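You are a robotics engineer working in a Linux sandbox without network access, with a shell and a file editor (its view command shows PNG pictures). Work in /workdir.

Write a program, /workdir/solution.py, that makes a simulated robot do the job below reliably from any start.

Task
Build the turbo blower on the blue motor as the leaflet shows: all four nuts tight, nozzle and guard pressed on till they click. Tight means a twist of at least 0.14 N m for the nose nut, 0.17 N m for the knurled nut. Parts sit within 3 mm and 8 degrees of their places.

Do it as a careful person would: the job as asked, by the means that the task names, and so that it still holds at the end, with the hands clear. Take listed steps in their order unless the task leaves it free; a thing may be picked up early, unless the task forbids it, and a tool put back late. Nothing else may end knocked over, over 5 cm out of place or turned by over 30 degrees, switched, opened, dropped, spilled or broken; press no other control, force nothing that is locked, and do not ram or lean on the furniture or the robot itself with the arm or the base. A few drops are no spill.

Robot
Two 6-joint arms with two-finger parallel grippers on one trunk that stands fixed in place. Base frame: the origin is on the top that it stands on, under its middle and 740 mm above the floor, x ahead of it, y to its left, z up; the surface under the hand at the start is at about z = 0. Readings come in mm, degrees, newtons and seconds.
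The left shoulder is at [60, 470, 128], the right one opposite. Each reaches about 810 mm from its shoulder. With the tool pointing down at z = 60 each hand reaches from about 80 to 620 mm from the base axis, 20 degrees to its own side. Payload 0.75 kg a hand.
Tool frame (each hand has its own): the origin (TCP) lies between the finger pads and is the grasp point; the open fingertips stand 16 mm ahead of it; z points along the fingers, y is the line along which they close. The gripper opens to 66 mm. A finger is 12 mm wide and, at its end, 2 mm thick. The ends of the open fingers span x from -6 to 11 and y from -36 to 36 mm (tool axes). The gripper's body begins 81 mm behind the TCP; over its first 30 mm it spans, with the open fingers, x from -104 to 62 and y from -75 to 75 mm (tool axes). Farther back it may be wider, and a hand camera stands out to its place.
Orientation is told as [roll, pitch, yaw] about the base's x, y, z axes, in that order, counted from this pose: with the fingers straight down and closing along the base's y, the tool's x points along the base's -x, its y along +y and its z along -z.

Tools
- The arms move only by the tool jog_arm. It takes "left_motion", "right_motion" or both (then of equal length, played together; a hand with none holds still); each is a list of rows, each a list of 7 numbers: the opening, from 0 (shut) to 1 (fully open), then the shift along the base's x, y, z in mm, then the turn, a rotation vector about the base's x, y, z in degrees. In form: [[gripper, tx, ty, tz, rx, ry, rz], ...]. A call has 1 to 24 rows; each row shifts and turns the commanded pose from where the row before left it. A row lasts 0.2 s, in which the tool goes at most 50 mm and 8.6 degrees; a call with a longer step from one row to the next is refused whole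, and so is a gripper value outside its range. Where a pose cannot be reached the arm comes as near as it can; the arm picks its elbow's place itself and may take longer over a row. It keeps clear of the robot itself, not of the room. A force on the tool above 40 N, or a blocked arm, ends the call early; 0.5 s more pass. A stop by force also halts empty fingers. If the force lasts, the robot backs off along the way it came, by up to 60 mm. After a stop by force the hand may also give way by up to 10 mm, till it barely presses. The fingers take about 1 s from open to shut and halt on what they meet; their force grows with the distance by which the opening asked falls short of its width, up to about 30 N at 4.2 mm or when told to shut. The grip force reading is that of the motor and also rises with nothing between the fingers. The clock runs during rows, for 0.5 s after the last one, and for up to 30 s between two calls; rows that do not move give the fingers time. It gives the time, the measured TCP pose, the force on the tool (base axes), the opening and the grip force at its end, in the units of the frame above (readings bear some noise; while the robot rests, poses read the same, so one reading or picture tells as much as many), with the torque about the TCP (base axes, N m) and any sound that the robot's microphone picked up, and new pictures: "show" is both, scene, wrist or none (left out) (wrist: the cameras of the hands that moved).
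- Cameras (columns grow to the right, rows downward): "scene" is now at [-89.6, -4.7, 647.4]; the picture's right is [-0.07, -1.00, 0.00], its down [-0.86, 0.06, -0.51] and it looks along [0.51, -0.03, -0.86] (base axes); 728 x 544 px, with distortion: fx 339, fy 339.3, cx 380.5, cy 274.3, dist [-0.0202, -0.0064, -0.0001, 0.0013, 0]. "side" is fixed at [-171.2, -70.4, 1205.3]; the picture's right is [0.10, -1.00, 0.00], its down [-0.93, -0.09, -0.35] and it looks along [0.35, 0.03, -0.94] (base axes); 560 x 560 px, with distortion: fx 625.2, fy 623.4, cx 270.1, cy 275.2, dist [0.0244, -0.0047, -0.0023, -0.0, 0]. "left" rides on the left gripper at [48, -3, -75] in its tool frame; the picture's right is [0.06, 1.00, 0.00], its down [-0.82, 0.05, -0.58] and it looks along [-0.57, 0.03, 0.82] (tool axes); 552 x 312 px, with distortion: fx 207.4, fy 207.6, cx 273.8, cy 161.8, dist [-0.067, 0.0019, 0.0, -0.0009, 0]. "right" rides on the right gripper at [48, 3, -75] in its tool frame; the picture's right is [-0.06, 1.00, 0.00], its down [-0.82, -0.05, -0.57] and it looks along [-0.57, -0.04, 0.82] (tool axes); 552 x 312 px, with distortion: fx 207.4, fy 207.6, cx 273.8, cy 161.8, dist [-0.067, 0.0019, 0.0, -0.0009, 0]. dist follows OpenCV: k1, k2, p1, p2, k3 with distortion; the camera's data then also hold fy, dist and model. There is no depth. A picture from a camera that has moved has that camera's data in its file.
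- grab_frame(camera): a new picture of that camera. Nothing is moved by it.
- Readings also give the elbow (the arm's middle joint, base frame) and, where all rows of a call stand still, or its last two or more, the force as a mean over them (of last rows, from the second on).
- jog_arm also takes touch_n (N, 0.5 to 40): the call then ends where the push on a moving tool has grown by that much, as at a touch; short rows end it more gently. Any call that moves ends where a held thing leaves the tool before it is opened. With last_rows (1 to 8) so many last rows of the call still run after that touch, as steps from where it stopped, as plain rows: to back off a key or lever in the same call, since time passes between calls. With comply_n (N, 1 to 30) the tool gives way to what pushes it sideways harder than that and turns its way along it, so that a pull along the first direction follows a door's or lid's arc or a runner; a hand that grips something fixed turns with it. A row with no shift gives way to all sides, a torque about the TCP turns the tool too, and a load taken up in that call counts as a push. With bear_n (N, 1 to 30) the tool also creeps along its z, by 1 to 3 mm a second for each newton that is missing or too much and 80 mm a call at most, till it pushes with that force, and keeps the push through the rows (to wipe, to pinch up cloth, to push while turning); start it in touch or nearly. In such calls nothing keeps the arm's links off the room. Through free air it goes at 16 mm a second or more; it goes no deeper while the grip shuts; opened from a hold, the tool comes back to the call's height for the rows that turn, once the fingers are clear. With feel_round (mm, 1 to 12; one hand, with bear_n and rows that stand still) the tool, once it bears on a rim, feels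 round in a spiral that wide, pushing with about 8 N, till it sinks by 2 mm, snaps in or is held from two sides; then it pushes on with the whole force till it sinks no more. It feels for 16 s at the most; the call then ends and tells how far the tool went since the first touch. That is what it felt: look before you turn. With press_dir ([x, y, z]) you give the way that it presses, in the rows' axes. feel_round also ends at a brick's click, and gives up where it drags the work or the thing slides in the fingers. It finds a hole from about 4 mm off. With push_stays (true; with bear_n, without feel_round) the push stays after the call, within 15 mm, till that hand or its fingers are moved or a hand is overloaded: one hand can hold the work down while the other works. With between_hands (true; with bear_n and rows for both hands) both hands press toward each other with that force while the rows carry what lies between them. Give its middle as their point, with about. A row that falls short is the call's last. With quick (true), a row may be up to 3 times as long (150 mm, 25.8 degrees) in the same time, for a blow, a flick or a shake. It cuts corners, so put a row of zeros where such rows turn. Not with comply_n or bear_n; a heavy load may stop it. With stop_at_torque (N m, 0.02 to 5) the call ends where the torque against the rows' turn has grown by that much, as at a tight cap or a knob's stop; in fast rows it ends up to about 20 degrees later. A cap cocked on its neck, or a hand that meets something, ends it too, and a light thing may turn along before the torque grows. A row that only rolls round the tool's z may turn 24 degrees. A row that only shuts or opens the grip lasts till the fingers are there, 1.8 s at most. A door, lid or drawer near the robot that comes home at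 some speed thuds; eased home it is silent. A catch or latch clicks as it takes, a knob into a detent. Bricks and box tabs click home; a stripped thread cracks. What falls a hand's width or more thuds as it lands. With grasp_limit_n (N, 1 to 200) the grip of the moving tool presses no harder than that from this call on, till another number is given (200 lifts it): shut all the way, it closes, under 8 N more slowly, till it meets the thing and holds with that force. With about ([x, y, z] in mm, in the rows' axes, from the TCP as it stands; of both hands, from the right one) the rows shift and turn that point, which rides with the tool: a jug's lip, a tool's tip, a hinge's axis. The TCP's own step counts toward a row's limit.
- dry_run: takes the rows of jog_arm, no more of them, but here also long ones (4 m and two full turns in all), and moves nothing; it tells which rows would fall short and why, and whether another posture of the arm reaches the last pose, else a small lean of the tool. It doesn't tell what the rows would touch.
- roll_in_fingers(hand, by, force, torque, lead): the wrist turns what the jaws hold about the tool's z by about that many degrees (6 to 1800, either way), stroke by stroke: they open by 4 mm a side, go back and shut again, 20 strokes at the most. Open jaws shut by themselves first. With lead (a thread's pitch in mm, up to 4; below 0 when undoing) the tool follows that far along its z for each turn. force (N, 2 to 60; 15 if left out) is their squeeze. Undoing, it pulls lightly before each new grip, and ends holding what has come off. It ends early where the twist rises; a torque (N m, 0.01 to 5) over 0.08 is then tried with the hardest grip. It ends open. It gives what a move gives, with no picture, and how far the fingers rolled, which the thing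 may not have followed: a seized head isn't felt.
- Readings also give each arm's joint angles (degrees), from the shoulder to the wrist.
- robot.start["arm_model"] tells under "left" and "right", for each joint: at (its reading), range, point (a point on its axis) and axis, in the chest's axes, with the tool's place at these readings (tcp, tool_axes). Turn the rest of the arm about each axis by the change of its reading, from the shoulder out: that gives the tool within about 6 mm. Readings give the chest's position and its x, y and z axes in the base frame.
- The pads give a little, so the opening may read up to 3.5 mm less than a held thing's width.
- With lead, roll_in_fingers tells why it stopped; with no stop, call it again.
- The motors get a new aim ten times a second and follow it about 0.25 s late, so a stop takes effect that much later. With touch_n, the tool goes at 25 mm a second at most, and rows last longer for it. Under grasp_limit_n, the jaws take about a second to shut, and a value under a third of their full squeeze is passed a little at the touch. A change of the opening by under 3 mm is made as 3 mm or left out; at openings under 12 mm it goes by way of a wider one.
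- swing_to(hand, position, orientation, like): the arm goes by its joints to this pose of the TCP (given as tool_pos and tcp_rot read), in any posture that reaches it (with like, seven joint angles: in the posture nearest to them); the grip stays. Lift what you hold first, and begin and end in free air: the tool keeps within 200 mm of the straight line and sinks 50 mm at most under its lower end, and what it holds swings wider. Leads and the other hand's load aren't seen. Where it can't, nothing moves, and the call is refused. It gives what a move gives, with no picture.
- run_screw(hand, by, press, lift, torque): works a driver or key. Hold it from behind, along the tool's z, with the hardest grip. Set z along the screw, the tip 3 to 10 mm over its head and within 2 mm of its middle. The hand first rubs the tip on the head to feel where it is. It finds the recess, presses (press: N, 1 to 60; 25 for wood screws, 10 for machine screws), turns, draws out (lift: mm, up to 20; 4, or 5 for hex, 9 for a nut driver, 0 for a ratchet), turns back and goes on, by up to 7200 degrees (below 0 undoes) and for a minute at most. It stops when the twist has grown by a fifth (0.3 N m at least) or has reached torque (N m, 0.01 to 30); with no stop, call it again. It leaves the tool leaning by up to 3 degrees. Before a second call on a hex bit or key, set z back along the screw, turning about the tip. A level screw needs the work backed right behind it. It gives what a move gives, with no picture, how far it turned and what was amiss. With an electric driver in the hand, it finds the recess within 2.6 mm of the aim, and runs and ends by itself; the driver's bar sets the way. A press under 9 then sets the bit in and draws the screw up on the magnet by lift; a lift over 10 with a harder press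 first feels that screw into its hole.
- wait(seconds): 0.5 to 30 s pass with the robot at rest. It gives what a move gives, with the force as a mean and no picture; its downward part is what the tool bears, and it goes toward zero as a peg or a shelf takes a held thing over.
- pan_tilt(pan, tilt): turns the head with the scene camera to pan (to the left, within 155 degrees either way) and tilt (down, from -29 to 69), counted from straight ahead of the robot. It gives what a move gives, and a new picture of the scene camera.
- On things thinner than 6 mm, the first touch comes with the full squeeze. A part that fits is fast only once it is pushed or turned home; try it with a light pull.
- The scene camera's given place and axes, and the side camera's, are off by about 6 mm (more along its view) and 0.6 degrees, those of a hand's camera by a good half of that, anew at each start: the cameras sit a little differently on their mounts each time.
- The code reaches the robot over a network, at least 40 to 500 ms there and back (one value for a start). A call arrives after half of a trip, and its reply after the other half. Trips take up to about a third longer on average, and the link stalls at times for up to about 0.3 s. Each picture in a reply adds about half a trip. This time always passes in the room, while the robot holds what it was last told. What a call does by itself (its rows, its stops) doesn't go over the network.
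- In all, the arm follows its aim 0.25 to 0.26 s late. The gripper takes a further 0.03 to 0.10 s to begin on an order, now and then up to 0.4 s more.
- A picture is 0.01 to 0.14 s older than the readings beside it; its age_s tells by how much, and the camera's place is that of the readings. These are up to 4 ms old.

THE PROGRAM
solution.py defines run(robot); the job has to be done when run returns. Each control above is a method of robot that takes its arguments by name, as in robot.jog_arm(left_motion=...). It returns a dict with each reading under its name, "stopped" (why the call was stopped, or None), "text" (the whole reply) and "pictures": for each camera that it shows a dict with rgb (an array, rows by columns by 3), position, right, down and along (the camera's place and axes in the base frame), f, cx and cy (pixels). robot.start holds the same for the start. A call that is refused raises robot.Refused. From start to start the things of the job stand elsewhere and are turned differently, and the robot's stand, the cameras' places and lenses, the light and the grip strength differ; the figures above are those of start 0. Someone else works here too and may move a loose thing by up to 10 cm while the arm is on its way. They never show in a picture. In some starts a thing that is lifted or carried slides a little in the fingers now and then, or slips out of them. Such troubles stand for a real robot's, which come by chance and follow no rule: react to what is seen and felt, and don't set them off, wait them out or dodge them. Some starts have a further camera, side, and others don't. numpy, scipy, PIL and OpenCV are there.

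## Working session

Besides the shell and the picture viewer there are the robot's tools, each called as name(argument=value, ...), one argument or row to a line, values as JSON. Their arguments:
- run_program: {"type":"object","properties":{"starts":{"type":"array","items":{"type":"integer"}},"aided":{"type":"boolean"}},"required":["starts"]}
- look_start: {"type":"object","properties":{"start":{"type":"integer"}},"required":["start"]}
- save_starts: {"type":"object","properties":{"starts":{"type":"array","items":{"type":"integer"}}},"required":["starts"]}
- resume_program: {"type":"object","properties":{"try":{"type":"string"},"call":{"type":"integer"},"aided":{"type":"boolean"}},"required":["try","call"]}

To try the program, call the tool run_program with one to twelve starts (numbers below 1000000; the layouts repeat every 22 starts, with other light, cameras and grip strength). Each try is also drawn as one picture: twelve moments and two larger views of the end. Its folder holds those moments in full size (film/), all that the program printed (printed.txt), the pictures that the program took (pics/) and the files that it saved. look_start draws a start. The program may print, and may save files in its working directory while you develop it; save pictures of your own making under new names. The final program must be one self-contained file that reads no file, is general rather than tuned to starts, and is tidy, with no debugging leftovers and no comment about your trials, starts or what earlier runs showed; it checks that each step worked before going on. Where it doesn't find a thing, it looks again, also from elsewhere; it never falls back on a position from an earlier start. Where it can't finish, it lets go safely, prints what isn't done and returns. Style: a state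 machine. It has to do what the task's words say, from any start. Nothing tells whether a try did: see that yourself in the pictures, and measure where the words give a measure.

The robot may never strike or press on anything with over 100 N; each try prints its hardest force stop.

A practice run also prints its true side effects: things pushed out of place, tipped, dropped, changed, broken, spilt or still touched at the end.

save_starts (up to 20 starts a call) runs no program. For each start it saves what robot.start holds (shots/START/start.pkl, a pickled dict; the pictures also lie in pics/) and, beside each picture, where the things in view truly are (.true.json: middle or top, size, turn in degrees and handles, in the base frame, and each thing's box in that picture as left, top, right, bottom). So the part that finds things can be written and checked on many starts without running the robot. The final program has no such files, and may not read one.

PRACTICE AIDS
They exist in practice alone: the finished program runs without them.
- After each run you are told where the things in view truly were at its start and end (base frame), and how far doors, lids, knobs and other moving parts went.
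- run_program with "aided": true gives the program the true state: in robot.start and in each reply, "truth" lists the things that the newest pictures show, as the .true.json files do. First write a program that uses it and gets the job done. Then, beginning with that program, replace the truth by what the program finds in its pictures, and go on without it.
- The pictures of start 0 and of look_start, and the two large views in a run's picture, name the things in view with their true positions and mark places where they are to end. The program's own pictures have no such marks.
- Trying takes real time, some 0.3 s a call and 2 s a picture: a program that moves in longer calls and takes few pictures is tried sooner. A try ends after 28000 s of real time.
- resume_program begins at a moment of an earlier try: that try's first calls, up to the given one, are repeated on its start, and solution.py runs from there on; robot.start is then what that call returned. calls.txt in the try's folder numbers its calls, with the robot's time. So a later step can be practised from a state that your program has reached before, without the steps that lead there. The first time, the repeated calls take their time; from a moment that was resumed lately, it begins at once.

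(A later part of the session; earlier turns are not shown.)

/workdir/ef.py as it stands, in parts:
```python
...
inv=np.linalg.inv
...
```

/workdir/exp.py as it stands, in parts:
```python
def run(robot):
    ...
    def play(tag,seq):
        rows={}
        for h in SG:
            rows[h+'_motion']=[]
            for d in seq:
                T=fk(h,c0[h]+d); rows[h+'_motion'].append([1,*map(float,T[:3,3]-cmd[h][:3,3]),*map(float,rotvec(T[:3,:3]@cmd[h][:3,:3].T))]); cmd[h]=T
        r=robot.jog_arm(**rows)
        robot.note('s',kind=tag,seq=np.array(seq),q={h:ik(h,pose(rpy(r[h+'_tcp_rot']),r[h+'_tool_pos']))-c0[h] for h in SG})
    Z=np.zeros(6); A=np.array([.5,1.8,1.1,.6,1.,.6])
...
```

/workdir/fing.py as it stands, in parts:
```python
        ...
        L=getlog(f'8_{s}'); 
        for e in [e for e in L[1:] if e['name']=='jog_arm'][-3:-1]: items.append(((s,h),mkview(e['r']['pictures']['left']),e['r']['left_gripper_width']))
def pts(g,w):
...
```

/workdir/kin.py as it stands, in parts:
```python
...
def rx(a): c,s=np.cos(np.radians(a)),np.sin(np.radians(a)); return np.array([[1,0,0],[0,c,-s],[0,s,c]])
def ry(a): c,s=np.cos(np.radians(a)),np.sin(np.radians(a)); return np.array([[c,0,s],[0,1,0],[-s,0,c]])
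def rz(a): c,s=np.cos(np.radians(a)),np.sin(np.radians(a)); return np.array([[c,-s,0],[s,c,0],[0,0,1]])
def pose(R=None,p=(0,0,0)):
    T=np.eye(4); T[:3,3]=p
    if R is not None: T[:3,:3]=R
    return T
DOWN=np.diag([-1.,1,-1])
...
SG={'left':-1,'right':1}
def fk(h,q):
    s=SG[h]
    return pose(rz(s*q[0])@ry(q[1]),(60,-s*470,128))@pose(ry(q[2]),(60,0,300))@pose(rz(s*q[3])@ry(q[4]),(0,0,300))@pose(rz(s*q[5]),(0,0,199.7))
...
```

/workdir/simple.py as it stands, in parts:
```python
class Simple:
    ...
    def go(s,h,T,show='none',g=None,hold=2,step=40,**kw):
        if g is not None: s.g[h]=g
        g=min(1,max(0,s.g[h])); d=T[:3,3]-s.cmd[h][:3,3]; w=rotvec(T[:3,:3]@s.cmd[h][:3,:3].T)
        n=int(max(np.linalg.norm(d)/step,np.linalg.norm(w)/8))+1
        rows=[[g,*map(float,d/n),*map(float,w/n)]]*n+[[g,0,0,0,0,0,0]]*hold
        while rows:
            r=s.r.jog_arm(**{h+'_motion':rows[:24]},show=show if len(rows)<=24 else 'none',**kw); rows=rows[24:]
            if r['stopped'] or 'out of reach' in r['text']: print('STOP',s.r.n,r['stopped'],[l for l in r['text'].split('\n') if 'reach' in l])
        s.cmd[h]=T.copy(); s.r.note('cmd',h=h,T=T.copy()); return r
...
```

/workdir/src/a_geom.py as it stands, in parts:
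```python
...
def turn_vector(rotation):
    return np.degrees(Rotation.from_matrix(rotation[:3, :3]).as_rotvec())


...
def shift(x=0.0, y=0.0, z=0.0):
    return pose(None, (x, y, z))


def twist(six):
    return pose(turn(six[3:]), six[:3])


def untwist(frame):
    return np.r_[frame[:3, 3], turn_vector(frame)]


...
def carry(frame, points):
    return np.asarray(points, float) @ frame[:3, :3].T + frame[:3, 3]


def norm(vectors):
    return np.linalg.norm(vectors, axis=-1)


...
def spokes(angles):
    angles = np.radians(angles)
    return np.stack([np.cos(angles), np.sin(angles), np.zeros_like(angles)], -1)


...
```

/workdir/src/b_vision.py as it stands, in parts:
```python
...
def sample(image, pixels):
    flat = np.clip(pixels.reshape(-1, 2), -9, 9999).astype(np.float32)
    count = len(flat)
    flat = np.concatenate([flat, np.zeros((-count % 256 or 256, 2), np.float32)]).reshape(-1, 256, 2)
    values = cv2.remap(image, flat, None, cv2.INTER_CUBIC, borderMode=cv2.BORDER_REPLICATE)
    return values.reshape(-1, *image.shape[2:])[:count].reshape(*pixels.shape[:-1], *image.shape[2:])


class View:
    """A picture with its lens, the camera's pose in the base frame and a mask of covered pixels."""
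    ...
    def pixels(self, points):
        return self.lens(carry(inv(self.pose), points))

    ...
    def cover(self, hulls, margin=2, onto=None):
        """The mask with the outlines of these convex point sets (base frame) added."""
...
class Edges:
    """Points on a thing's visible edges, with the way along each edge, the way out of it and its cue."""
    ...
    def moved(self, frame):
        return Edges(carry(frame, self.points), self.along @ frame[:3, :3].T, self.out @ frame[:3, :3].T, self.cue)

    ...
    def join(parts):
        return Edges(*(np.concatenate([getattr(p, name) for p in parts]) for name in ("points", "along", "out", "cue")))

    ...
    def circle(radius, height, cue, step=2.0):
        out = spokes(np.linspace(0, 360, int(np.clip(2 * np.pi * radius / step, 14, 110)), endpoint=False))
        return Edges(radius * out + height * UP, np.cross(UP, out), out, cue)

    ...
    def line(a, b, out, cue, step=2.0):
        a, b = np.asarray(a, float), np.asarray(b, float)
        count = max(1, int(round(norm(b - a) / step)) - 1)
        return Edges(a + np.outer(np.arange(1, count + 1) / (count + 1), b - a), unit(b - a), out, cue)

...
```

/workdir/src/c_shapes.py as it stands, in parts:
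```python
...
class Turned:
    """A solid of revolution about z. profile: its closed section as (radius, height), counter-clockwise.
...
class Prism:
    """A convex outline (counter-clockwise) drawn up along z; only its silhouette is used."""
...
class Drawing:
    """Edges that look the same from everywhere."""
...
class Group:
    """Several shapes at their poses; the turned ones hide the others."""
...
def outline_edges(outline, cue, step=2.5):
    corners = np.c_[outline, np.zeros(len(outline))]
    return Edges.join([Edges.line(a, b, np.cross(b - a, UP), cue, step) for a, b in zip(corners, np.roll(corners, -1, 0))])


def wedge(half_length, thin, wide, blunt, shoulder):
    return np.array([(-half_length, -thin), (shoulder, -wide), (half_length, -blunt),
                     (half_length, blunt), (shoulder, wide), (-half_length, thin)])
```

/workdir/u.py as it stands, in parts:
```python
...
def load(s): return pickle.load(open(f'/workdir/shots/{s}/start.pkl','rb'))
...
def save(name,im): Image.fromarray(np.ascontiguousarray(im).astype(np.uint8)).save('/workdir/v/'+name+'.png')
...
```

View /workdir/v/a.png

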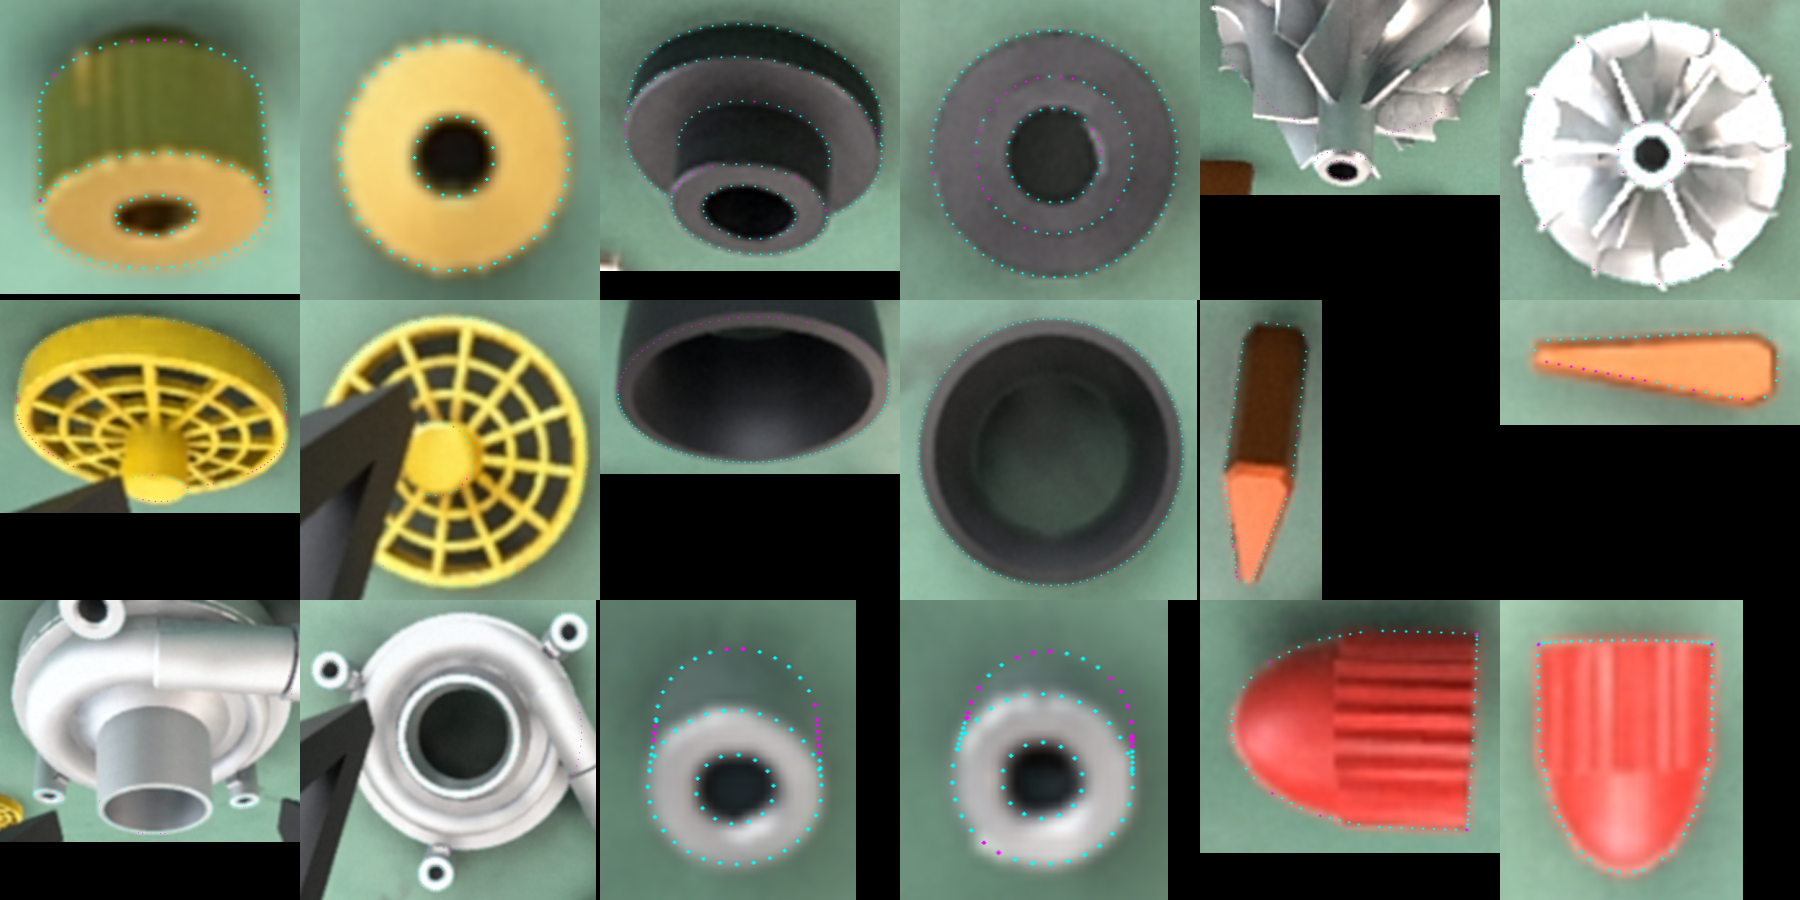

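```bash
cd /workdir; cat > src/d_parts.py <<'E'
# ---------------------------------------------------------------- the motor and its parts

PLATE_HEIGHT, PLATE_RADIUS, RECESS_RADIUS = 82.5, 92.8, 31.8
RECESS_FLOOR, SHAFT_TOP, STUD_TOP = -22.0, 72.5, 53.0  # heights over the plate
LUG_TOP, INLET_TOP = 37.0, 70.0
STUDS = [shift(*80 * spokes(angle)) for angle in (35, 140, -75)]
SLOTS = [pose(rz(13 + i * 360 / 7)) @ pose(rz(60), (52, 0, 0)) for i in range(7)]
SLOT_EDGES = Edges.join([outline_edges(wedge(15.3, 1.85, 4.9, 3, 12), DARK).moved(slot) for slot in SLOTS])
PLATE = Drawing(Edges.join([SLOT_EDGES, Edges.circle(PLATE_RADIUS, 0, GREY, 4), Edges.circle(RECESS_RADIUS, 0, ANY, 3)]))

UPRIGHT, LYING, FLIPPED = np.eye(3), ry(90), ry(180)


def drum(radius, bottom, top, top_radius=None):
    ring = spokes(np.linspace(0, 360, 12 if radius < 15 else 24, endpoint=False))
    return np.concatenate([radius * ring + bottom * UP, (top_radius or radius) * ring + top * UP])


def block(x, y, z):
    return np.array([(a, b, c) for a in x for b in y for c in z], float)


class Kind:
    """A sort of part, with its origin in the middle of its underside.
    hulls: convex pieces of it; the fingers close on the first, where it is `width` wide, at the height `tips`.
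    rests: the ways it can lie on the bench. Either end of a reversible part may be its top."""

    def __init__(self, name, colour, shape, hulls, width, tips, rests=(UPRIGHT,), reversible=False, round_=True):
        self.name, self.colour, self.shape, self.hulls = name, colour, shape, hulls
        self.width, self.tips, self.rests, self.reversible, self.round = width, tips, rests, reversible, round_
        self.points = np.concatenate(hulls)
        self.height, self.radius = self.points[:, 2].max(), norm(self.points[:, :2]).max()
        self.middle = 0.5 * self.height * UP

    def resting(self, rotation, x=0.0, y=0.0):
        """The pose in which it lies on the bench, so turned, with its middle over x, y."""
        middle = rotation @ self.middle
        return pose(rotation, (x - middle[0], y - middle[1], -(self.points @ rotation[2]).min()))


def tube(radius, bore, height, cue, bottom=0.0):
    return Turned([(bore, bottom), (radius, bottom), (radius, height), (bore, height)],
                  [(radius, height, ANY), (radius, bottom, cue), (bore, height, DARK), (bore, bottom, DARK)], [(1, cue)])


def casing_shape():
    body = Turned([(24.6, 21), (69.9, 0), (69.9, 20.6), (58, 42), (28, 42), (28, INLET_TOP), (24.6, INLET_TOP)],
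                  [(28, INLET_TOP, ANY), (24.6, INLET_TOP, DARK), (69.9, 20.6, GREY, True)], step=2.5)
    lug = Turned([(4.5, 0), (10, 0), (10, LUG_TOP), (4.5, LUG_TOP)], [(10, LUG_TOP, ANY), (4.5, LUG_TOP, DARK)])
    return Group([(body, np.eye(4))] + [(lug, stud) for stud in STUDS])


def nose_shape():
    dome = [(9.7 * np.cos(a), 11.5 + 14.9 * np.sin(a)) for a in np.radians([25, 50, 70, 90])]
    return Turned([(3.5, 0), (9.95, 0), (9.95, 12.5)] + dome + [(0, 12), (3.5, 12)], [(9.95, 0, ORANGE, True)],
                  [(i, ORANGE) for i in range(1, 6)], 1.2)


VANE_SHAPE = Prism(wedge(15, 1.3, 4.4, 3, 12.5), 0, 23.6, ORANGE)

BEARING = Kind("foil bearing", "brass", tube(13, 6.4, 22, BRASS), [drum(13, 0, 22)], 26, 14,
               (UPRIGHT, LYING), reversible=True)
COLLAR = Kind("thrust collar", "dark",
              Turned([(6.4, 0), (18, 0), (18, 5.2), (10.9, 5.2), (10.9, 15.6), (6.4, 15.6)],
                     [(18, 0, DARK), (18, 5.2, ANY), (10.9, 15.6, ANY), (10.9, 5.2, ANY), (6.4, 15.6, DARK)], [(1, DARK)]),
              [drum(11, 5, 15.6), drum(18, 0, 5.2)], 22, 8.5)
VANE = Kind("diffuser vane", "orange", VANE_SHAPE, [np.concatenate([VANE_SHAPE.low, VANE_SHAPE.high])], 6, 14,
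            (UPRIGHT, ry(-6) @ rx(90)), reversible=True, round_=False)
IMPELLER = Kind("impeller", "silver",
                Turned([(3.7, 0), (36.2, 0), (36.2, 4.4), (7, 20), (7, 44.6), (3.7, 44.6)],
                       [(36.2, 4.4, GREY), (3.7, 44.6, DARK), (7, 44.6, ANY)]),
                [drum(7, 30, 44.6), drum(36.2, 0, 5), drum(36, 5, 32, 22)], 14, 36.5)
SLEEVE = Kind("spacer sleeve", "silver", tube(8, 3.65, 14.6, ANY), [drum(8, 0, 14.6)], 16, 6.5,
              (UPRIGHT, LYING), reversible=True)
NOSE_NUT = Kind("nose nut", "red", nose_shape(), [np.concatenate([drum(10, 0, 15), drum(7.5, 21, 26.3, 2)])], 20, 6.5,
                (UPRIGHT, LYING))
CASING = Kind("scroll casing", "silver", casing_shape(),
              [drum(28, 42, INLET_TOP), drum(70, 0, 21), drum(66, 21, 44, 54), block((-88, 5), (-66, -41), (22, 48))]
              + [carry(stud, drum(10, 0, LUG_TOP)) for stud in STUDS], 56, 54, round_=False)
KNURLED_NUT = Kind("knurled nut", "brass", tube(11.75, 4.05, 17.7, BRASS, 4.8), [drum(11.8, 4.8, 17.7), drum(8, 0, 4.8)],
                   23.5, 9.5, (UPRIGHT, LYING))
NOZZLE = Kind("nozzle", "dark",
              Turned([(21, 0), (24, 0), (24, 9), (28, 9), (29.7, 35), (26.7, 35)], [(29.7, 35, DARK, True), (26.7, 35, ANY)]),
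              [drum(28, 9, 35, 29.7), drum(24, 0, 9)], 58, 22)
GUARD = Kind("guard", "yellow",
             Turned([(0, 0), (33, 0), (33, 9), (8, 9), (8, 22.5), (0, 22.5)],
                    [(33, 0, BRASS), (33, 9, BRASS, True), (8, 22.5, ANY)], [(1, BRASS)]),
             [drum(8, 9, 22.5), drum(33, 0, 9)], 16, 13)
KINDS = [BEARING, COLLAR, VANE, IMPELLER, SLEEVE, NOSE_NUT, CASING, KNURLED_NUT, NOZZLE, GUARD]


class Thing:
    """A part somewhere in the base frame; doubt is how far off (mm) its pose may be."""

    def __init__(self, kind, frame, doubt):
        self.kind, self.pose, self.doubt = kind, frame, doubt

    @property
    def middle(self):
        return carry(self.pose, self.kind.middle)

    @property
    def hulls(self):
        return [carry(self.pose, hull) for hull in self.kind.hulls]

    @property
    def upright(self):
        return self.pose[2, 2] > 0.9


E
cat > src/e_arm.py <<'E'
# ---------------------------------------------------------------- an arm

SHOULDERS = {"left": np.array([60.0, 470.0, 128.0]), "right": np.array([60.0, -470.0, 128.0])}
MIRROR = {"left": np.array([-1, 1, 1, -1, 1, -1]), "right": np.ones(6)}
UPPER_ARM, FOREARM, HAND = np.array([60.0, 0.0, 300.0]), 300.0, 199.7
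JOINT_LOW, JOINT_HIGH = np.array([-120, -85, 23, -120, 15, -166]), np.array([120, 66, 166, 120, 117, 166])
FRICTION = np.array([0.15, 1.12, 0.35, 0.12, 0.2, 0.18])  # degrees by which each joint trails its aim
TURNAROUND = np.array([0.05, 0.1, 0.15, 0.1, 0.1, 0.1])  # travel over which that allowance changes sides
SAG = np.array([0, 2.45, 0.9, 0, 0, 0])  # degrees for each metre of lever
FULL_OPENING = 66.0
FINGER_LINES = np.array([(8.51, 0.11, 16), (-1.64, -0.08, 16), (-18.31, 4.56, -30), (13.21, 13.67, -10.32)])


def about(axis, angles):
    return Rotation.from_rotvec(np.multiply.outer(angles, np.eye(3)[axis]), degrees=True).as_matrix()


def chain(side, joints):
    """The elbow, the wrist and the tool's pose at these joint angles (one set or many)."""
    q = np.moveaxis(joints * MIRROR[side], -1, 0)
    upper = about(2, q[0]) @ about(1, q[1])
    fore = upper @ about(1, q[2])
    tool = np.zeros((*fore.shape[:-2], 4, 4))
    tool[..., :3, :3] = fore @ about(2, q[3]) @ about(1, q[4]) @ about(2, q[5])
    elbow = SHOULDERS[side] + upper @ UPPER_ARM
    wrist = elbow + FOREARM * fore[..., 2]
    tool[..., :3, 3], tool[..., 3, 3] = wrist + HAND * tool[..., :3, 2], 1
    return elbow, wrist, tool


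def forward(side, joints):
    return chain(side, joints)[2]


def inverse(side, tool):
    """Joint angles with the elbow up; for a pose that is too far, those of the stretched arm."""
    wrist = tool[..., :3, 3] - HAND * tool[..., :3, 2] - SHOULDERS[side]
    upper, crank = norm(UPPER_ARM), np.arctan2(UPPER_ARM[0], UPPER_ARM[2])
    bend = np.arccos(np.clip((norm(wrist) ** 2 - upper ** 2 - FOREARM ** 2) / (2 * upper * FOREARM), -1, 1))
    waist = np.degrees(np.arctan2(wrist[..., 1], wrist[..., 0]))
    shoulder = np.degrees(np.arctan2(norm(wrist[..., :2]), wrist[..., 2]) - crank
                          - np.arctan2(FOREARM * np.sin(bend), upper + FOREARM * np.cos(bend)))
    elbow = np.degrees(bend + crank)
    m = np.swapaxes(about(2, waist) @ about(1, shoulder + elbow), -1, -2) @ tool[..., :3, :3]
    hand = np.degrees([np.arctan2(m[..., 1, 2], m[..., 0, 2]), np.arccos(np.clip(m[..., 2, 2], -1, 1)),
                       np.arctan2(m[..., 2, 1], -m[..., 2, 0])])
    return np.stack([waist, shoulder, elbow, *hand], -1) * MIRROR[side]


def finger_edges(width):
    """The outline of both fingers as the hand's camera sees it, in the tool's frame."""
    parts = []
    for flip in (np.array([1, 1, 1]), np.array([1, -1, 1])):
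        near, far, far_root, near_root = (FINGER_LINES + (0, width / 2, 0)) * flip
        parts += [Edges.line(far, far + 0.75 * (far_root - far), (-1, -1, 0) * flip, DARK, 1.5),
                  Edges.line(near, near_root, flip, DARK, 1.8), Edges.line(near, far, (0, -1, 1) * flip, DARK, 2.0)]
    return Edges.join(parts)


def finger_hulls(width):
    near, far, far_root, near_root = FINGER_LINES + (0, width / 2, 0)
    corners = np.array([near, far, far + 1.9 * (far_root - far), near + 2.4 * (near_root - near),
                        (30, width / 2 + 28, -50), (-30, width / 2 + 28, -70)])
    return [corners, corners * (1, -1, 1)]


class Halted(Exception):
    """A move ended early."""


class Arm:
    """One arm. Poses are true ones: the readings, corrected by the joints' zero errors once those are known."""

    def __init__(self, robot, side):
        self.robot, self.side = robot, side
        self.offsets = np.zeros(6)
        self.lean, self.trim = np.zeros(6), np.zeros(6)
        self.read(robot.start)
        self.nominal_mount = inv(self.reading) @ View(robot.start["pictures"][side]).pose
        self.mount = self.nominal_mount
        self.opening = FULL_OPENING
        self.squeeze = None
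        self.aim, self.goal, self.aim_known = self.reading, self.joints, False

    def read(self, reply):
        roll, pitch, yaw = reply[self.side + "_tcp_rot"]
        self.reading = pose(rz(yaw) @ ry(pitch) @ rx(roll) @ DOWN, reply[self.side + "_tool_pos"])
        self.joints = inverse(self.side, self.reading)
        self.width = reply[self.side + "_gripper_width"]
        self.reply = reply

    @property
    def tool(self):
        return self.tool_at(self.joints)

    def tool_at(self, joints):
        return forward(self.side, joints + self.offsets)

    def solve(self, tools):
        return inverse(self.side, tools) - self.offsets

    def strain(self, tools):
        """How awkward each pose is for the arm: 0 for an easy one, infinite for one that it cannot take."""
        joints = self.solve(tools)
        room = np.minimum(joints - JOINT_LOW, JOINT_HIGH - joints)
        ease = np.clip(1 - room / (10, 8, 20, 40, 12, 16), 0, 1)
        return np.where((room > 0).all(-1) & (joints[..., 2] + self.offsets[2] > 15), (ease ** 2).sum(-1), np.inf)

    def aim_for(self, joints):
        """The pose to command so that the soft joints come to rest at these angles, coming from the last goal."""
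        self.lean = np.clip(self.lean + (joints - self.goal) / TURNAROUND, -1, 1)
        self.goal = joints
        elbow, _, tool = chain(self.side, joints)
        reach = [norm((point - SHOULDERS[self.side])[:2]) for point in (tool[:3, 3], elbow)]
        levers = np.array([0, reach[0], reach[0] - np.sign(joints[1] + 11.3) * reach[1], 0, 0, 0]) / 1000
        return forward(self.side, joints + FRICTION * self.lean - SAG * levers)

    def row(self, step=np.zeros(6)):
        return [float(np.clip((self.opening + 0.8) / 67.3, 0, 1)) if 0 < self.opening < 65 else float(self.opening > 0),
                *map(float, step)]

    def send(self, rows, look=False, **options):
        """Play rows; if they end early or the robot moves the aim itself, start afresh from the measured pose."""
        if self.squeeze:
            options["grasp_limit_n"], self.squeeze = self.squeeze, None
        while rows:
            now, rows = rows[:24], rows[24:]
            self.read(self.robot.jog_arm(**{self.side + "_motion": now}, **options,
                                         show="wrist" if look and not rows else "none"))
            reason = self.reply["stopped"] or ("out of reach" if "out of reach" in self.reply["text"] else None)
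            if reason or "bear_n" in options:
                self.forget_aim()
            if reason:
                raise Halted(reason)
        return self.view(self.reply) if look else None

    def forget_aim(self):
        self.aim, self.goal, self.aim_known = self.reading, self.joints, False
        self.lean, self.trim = np.zeros(6), np.zeros(6)

    def fix_aim(self):
        """In free air, give the arm an absolute aim, so that it is known again."""
        self.aim = self.aim_for(self.joints)
        yaw, pitch, roll = Rotation.from_matrix(self.aim[:3, :3] @ DOWN).as_euler("ZYX", degrees=True)
        self.read(self.robot.swing_to(hand=self.side, position=self.aim[:3, 3].tolist(),
                                      orientation=[float(roll), float(pitch), float(yaw)]))
        self.aim_known = True

    def follow(self, path, rest=1, **options):
        """Go through these joint angles, one to a row."""
        rows = []
        for joints in path:
            aim = self.aim_for(joints)
            step = np.r_[aim[:3, 3] - self.aim[:3, 3], turn_vector(aim[:3, :3] @ self.aim[:3, :3].T)]
            count = int(max(norm(step[:3]) / 49, norm(step[3:]) / 8.5)) + 1
            rows += [self.row(step / count)] * count
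            self.aim = aim
        return self.send(rows + [self.row()] * rest, **options)

    def slide(self, tool, pace=12.0, **options):
        """Go straight to a pose nearby, by pace mm a row, keeping the trim that settle has found."""
        start = self.tool_at(self.goal - self.trim)
        step = untwist(inv(start) @ tool)
        count = int(max(norm(step[:3]) / pace, norm(step[3:]) / 5)) + 1
        tools = np.array([start @ twist(step * (i + 1) / count) for i in range(count)])
        return self.follow(self.solve(tools) + self.trim, **options)

    def settle(self, tool, point, across, along=1.0, tries=6):
        """Nudge the arm till a point of the tool's frame is where that pose puts it, across and along the vertical."""
        for attempt in range(tries + 1):
            miss = carry(tool, point) - carry(self.tool, point)
            askew = norm(turn_vector(inv(self.tool) @ tool)) > 0.9
            if (norm(miss[:2]) < across and abs(miss[2]) < along and not askew) or attempt == tries:
                return miss
            miss[2] *= abs(miss[2]) > 0.7 * along
            change = self.solve(tool if askew else shift(*miss) @ self.tool) - self.joints
            self.trim = self.trim + change
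            self.follow([self.goal + change])

    def grip(self, opening, squeeze=None, **options):
        self.opening, self.squeeze = opening, squeeze
        return self.send([self.row()] * 3, **options)

    def view(self, reply):
        view = View(reply["pictures"][self.side])
        view.joints = inverse(self.side, view.pose @ inv(self.nominal_mount))
        view.tool = self.tool_at(view.joints)
        view.pose = view.tool @ self.mount
        view.covered = view.cover([carry(view.tool, hull) for hull in finger_hulls(self.width)], 3)
        return view

    def look(self):
        return self.send([self.row()], look=True)


E
python - <<'E'
from dv import *
import kin
q=np.array([40,10,70,20,80,-60.])
for h in SG: print(abs(forward(h,q)-kin.fk(h,q)).max(), inverse(h,forward(h,np.array([q,q+5]))))
import time; t=time.time()
for i in range(100): forward('left',q)
print((time.time()-t)*10,'ms')
# table-top pictures: bases, rack, leaflet
ims=[]
for s in (0,7):
    v=View(load(s)['pictures']['side']); X,Y=np.meshgrid(np.arange(750,-150,-1.2),np.arange(700,-300,-1.2),indexing='ij'); im=(np.clip(sample(v.colour,v.pixels(np.stack([X,Y,0*X],-1))),0,1)*255).astype(np.uint8).copy()
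    for x in range(-100,750,100): im[int((750-x)/1.2),::5]=(255,0,255); cv2.putText(im,str(x),(0,int((750-x)/1.2)),0,.5,(255,0,255))
    for y in range(-200,700,100): im[::5,int((700-y)/1.2)]=(255,0,255); cv2.putText(im,str(y),(int((700-y)/1.2),745),0,.5,(255,0,255))
    ims.append(im)
save('a',np.hstack(ims))
E
```

```text
1.1368683772161603e-13 [[ 40.  10.  70.  20.  80. -60.]
 [ 45.  15.  75.  25.  85. -55.]]
1.1368683772161603e-13 [[ 40.  10.  70.  20.  80. -60.]
 [ 45.  15.  75.  25.  85. -55.]]
0.09075403213500977 ms
```

View /workdir/v/a.png

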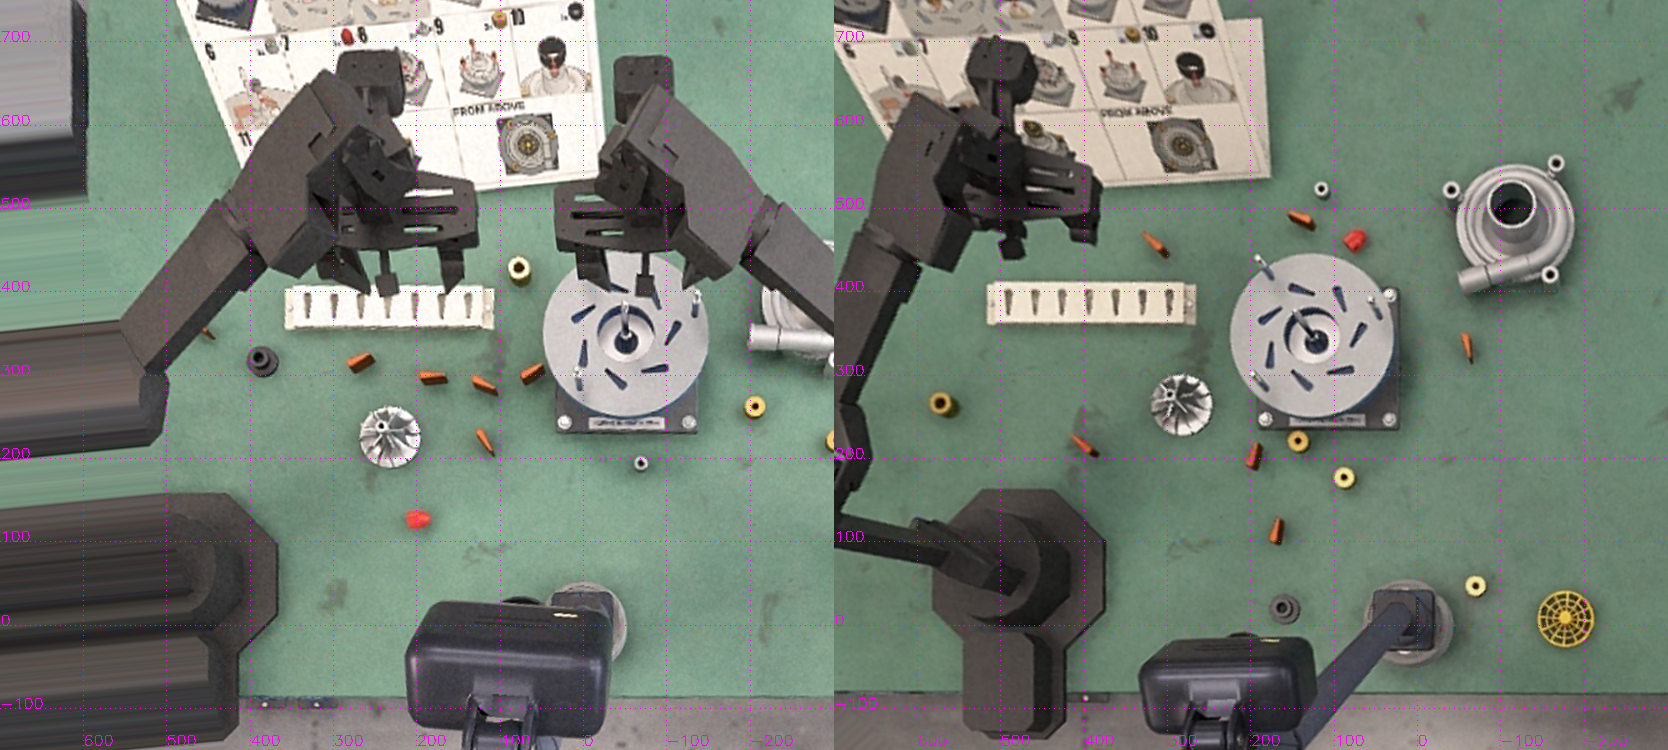

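```bash
cd /workdir && ls && wc -l src/*.py
```

```text
an1.py
an2.py
an3.py
ba5.pkl
cal1.py
cal2.py
cal8.pkl
cal8r.pkl
cv0.py
devlog.py
dv.py
ef.py
exp.py
fing.py
kin.py
m1.py
m2.py
m6.pkl
mount8.pkl
pics
runs
shots
simple.py
solution.py
src
start0
t.py
t2.py
u.py
v
   92 src/a_geom.py
  183 src/b_vision.py
  105 src/c_shapes.py
  110 src/d_parts.py
  195 src/e_arm.py
  685 total
```

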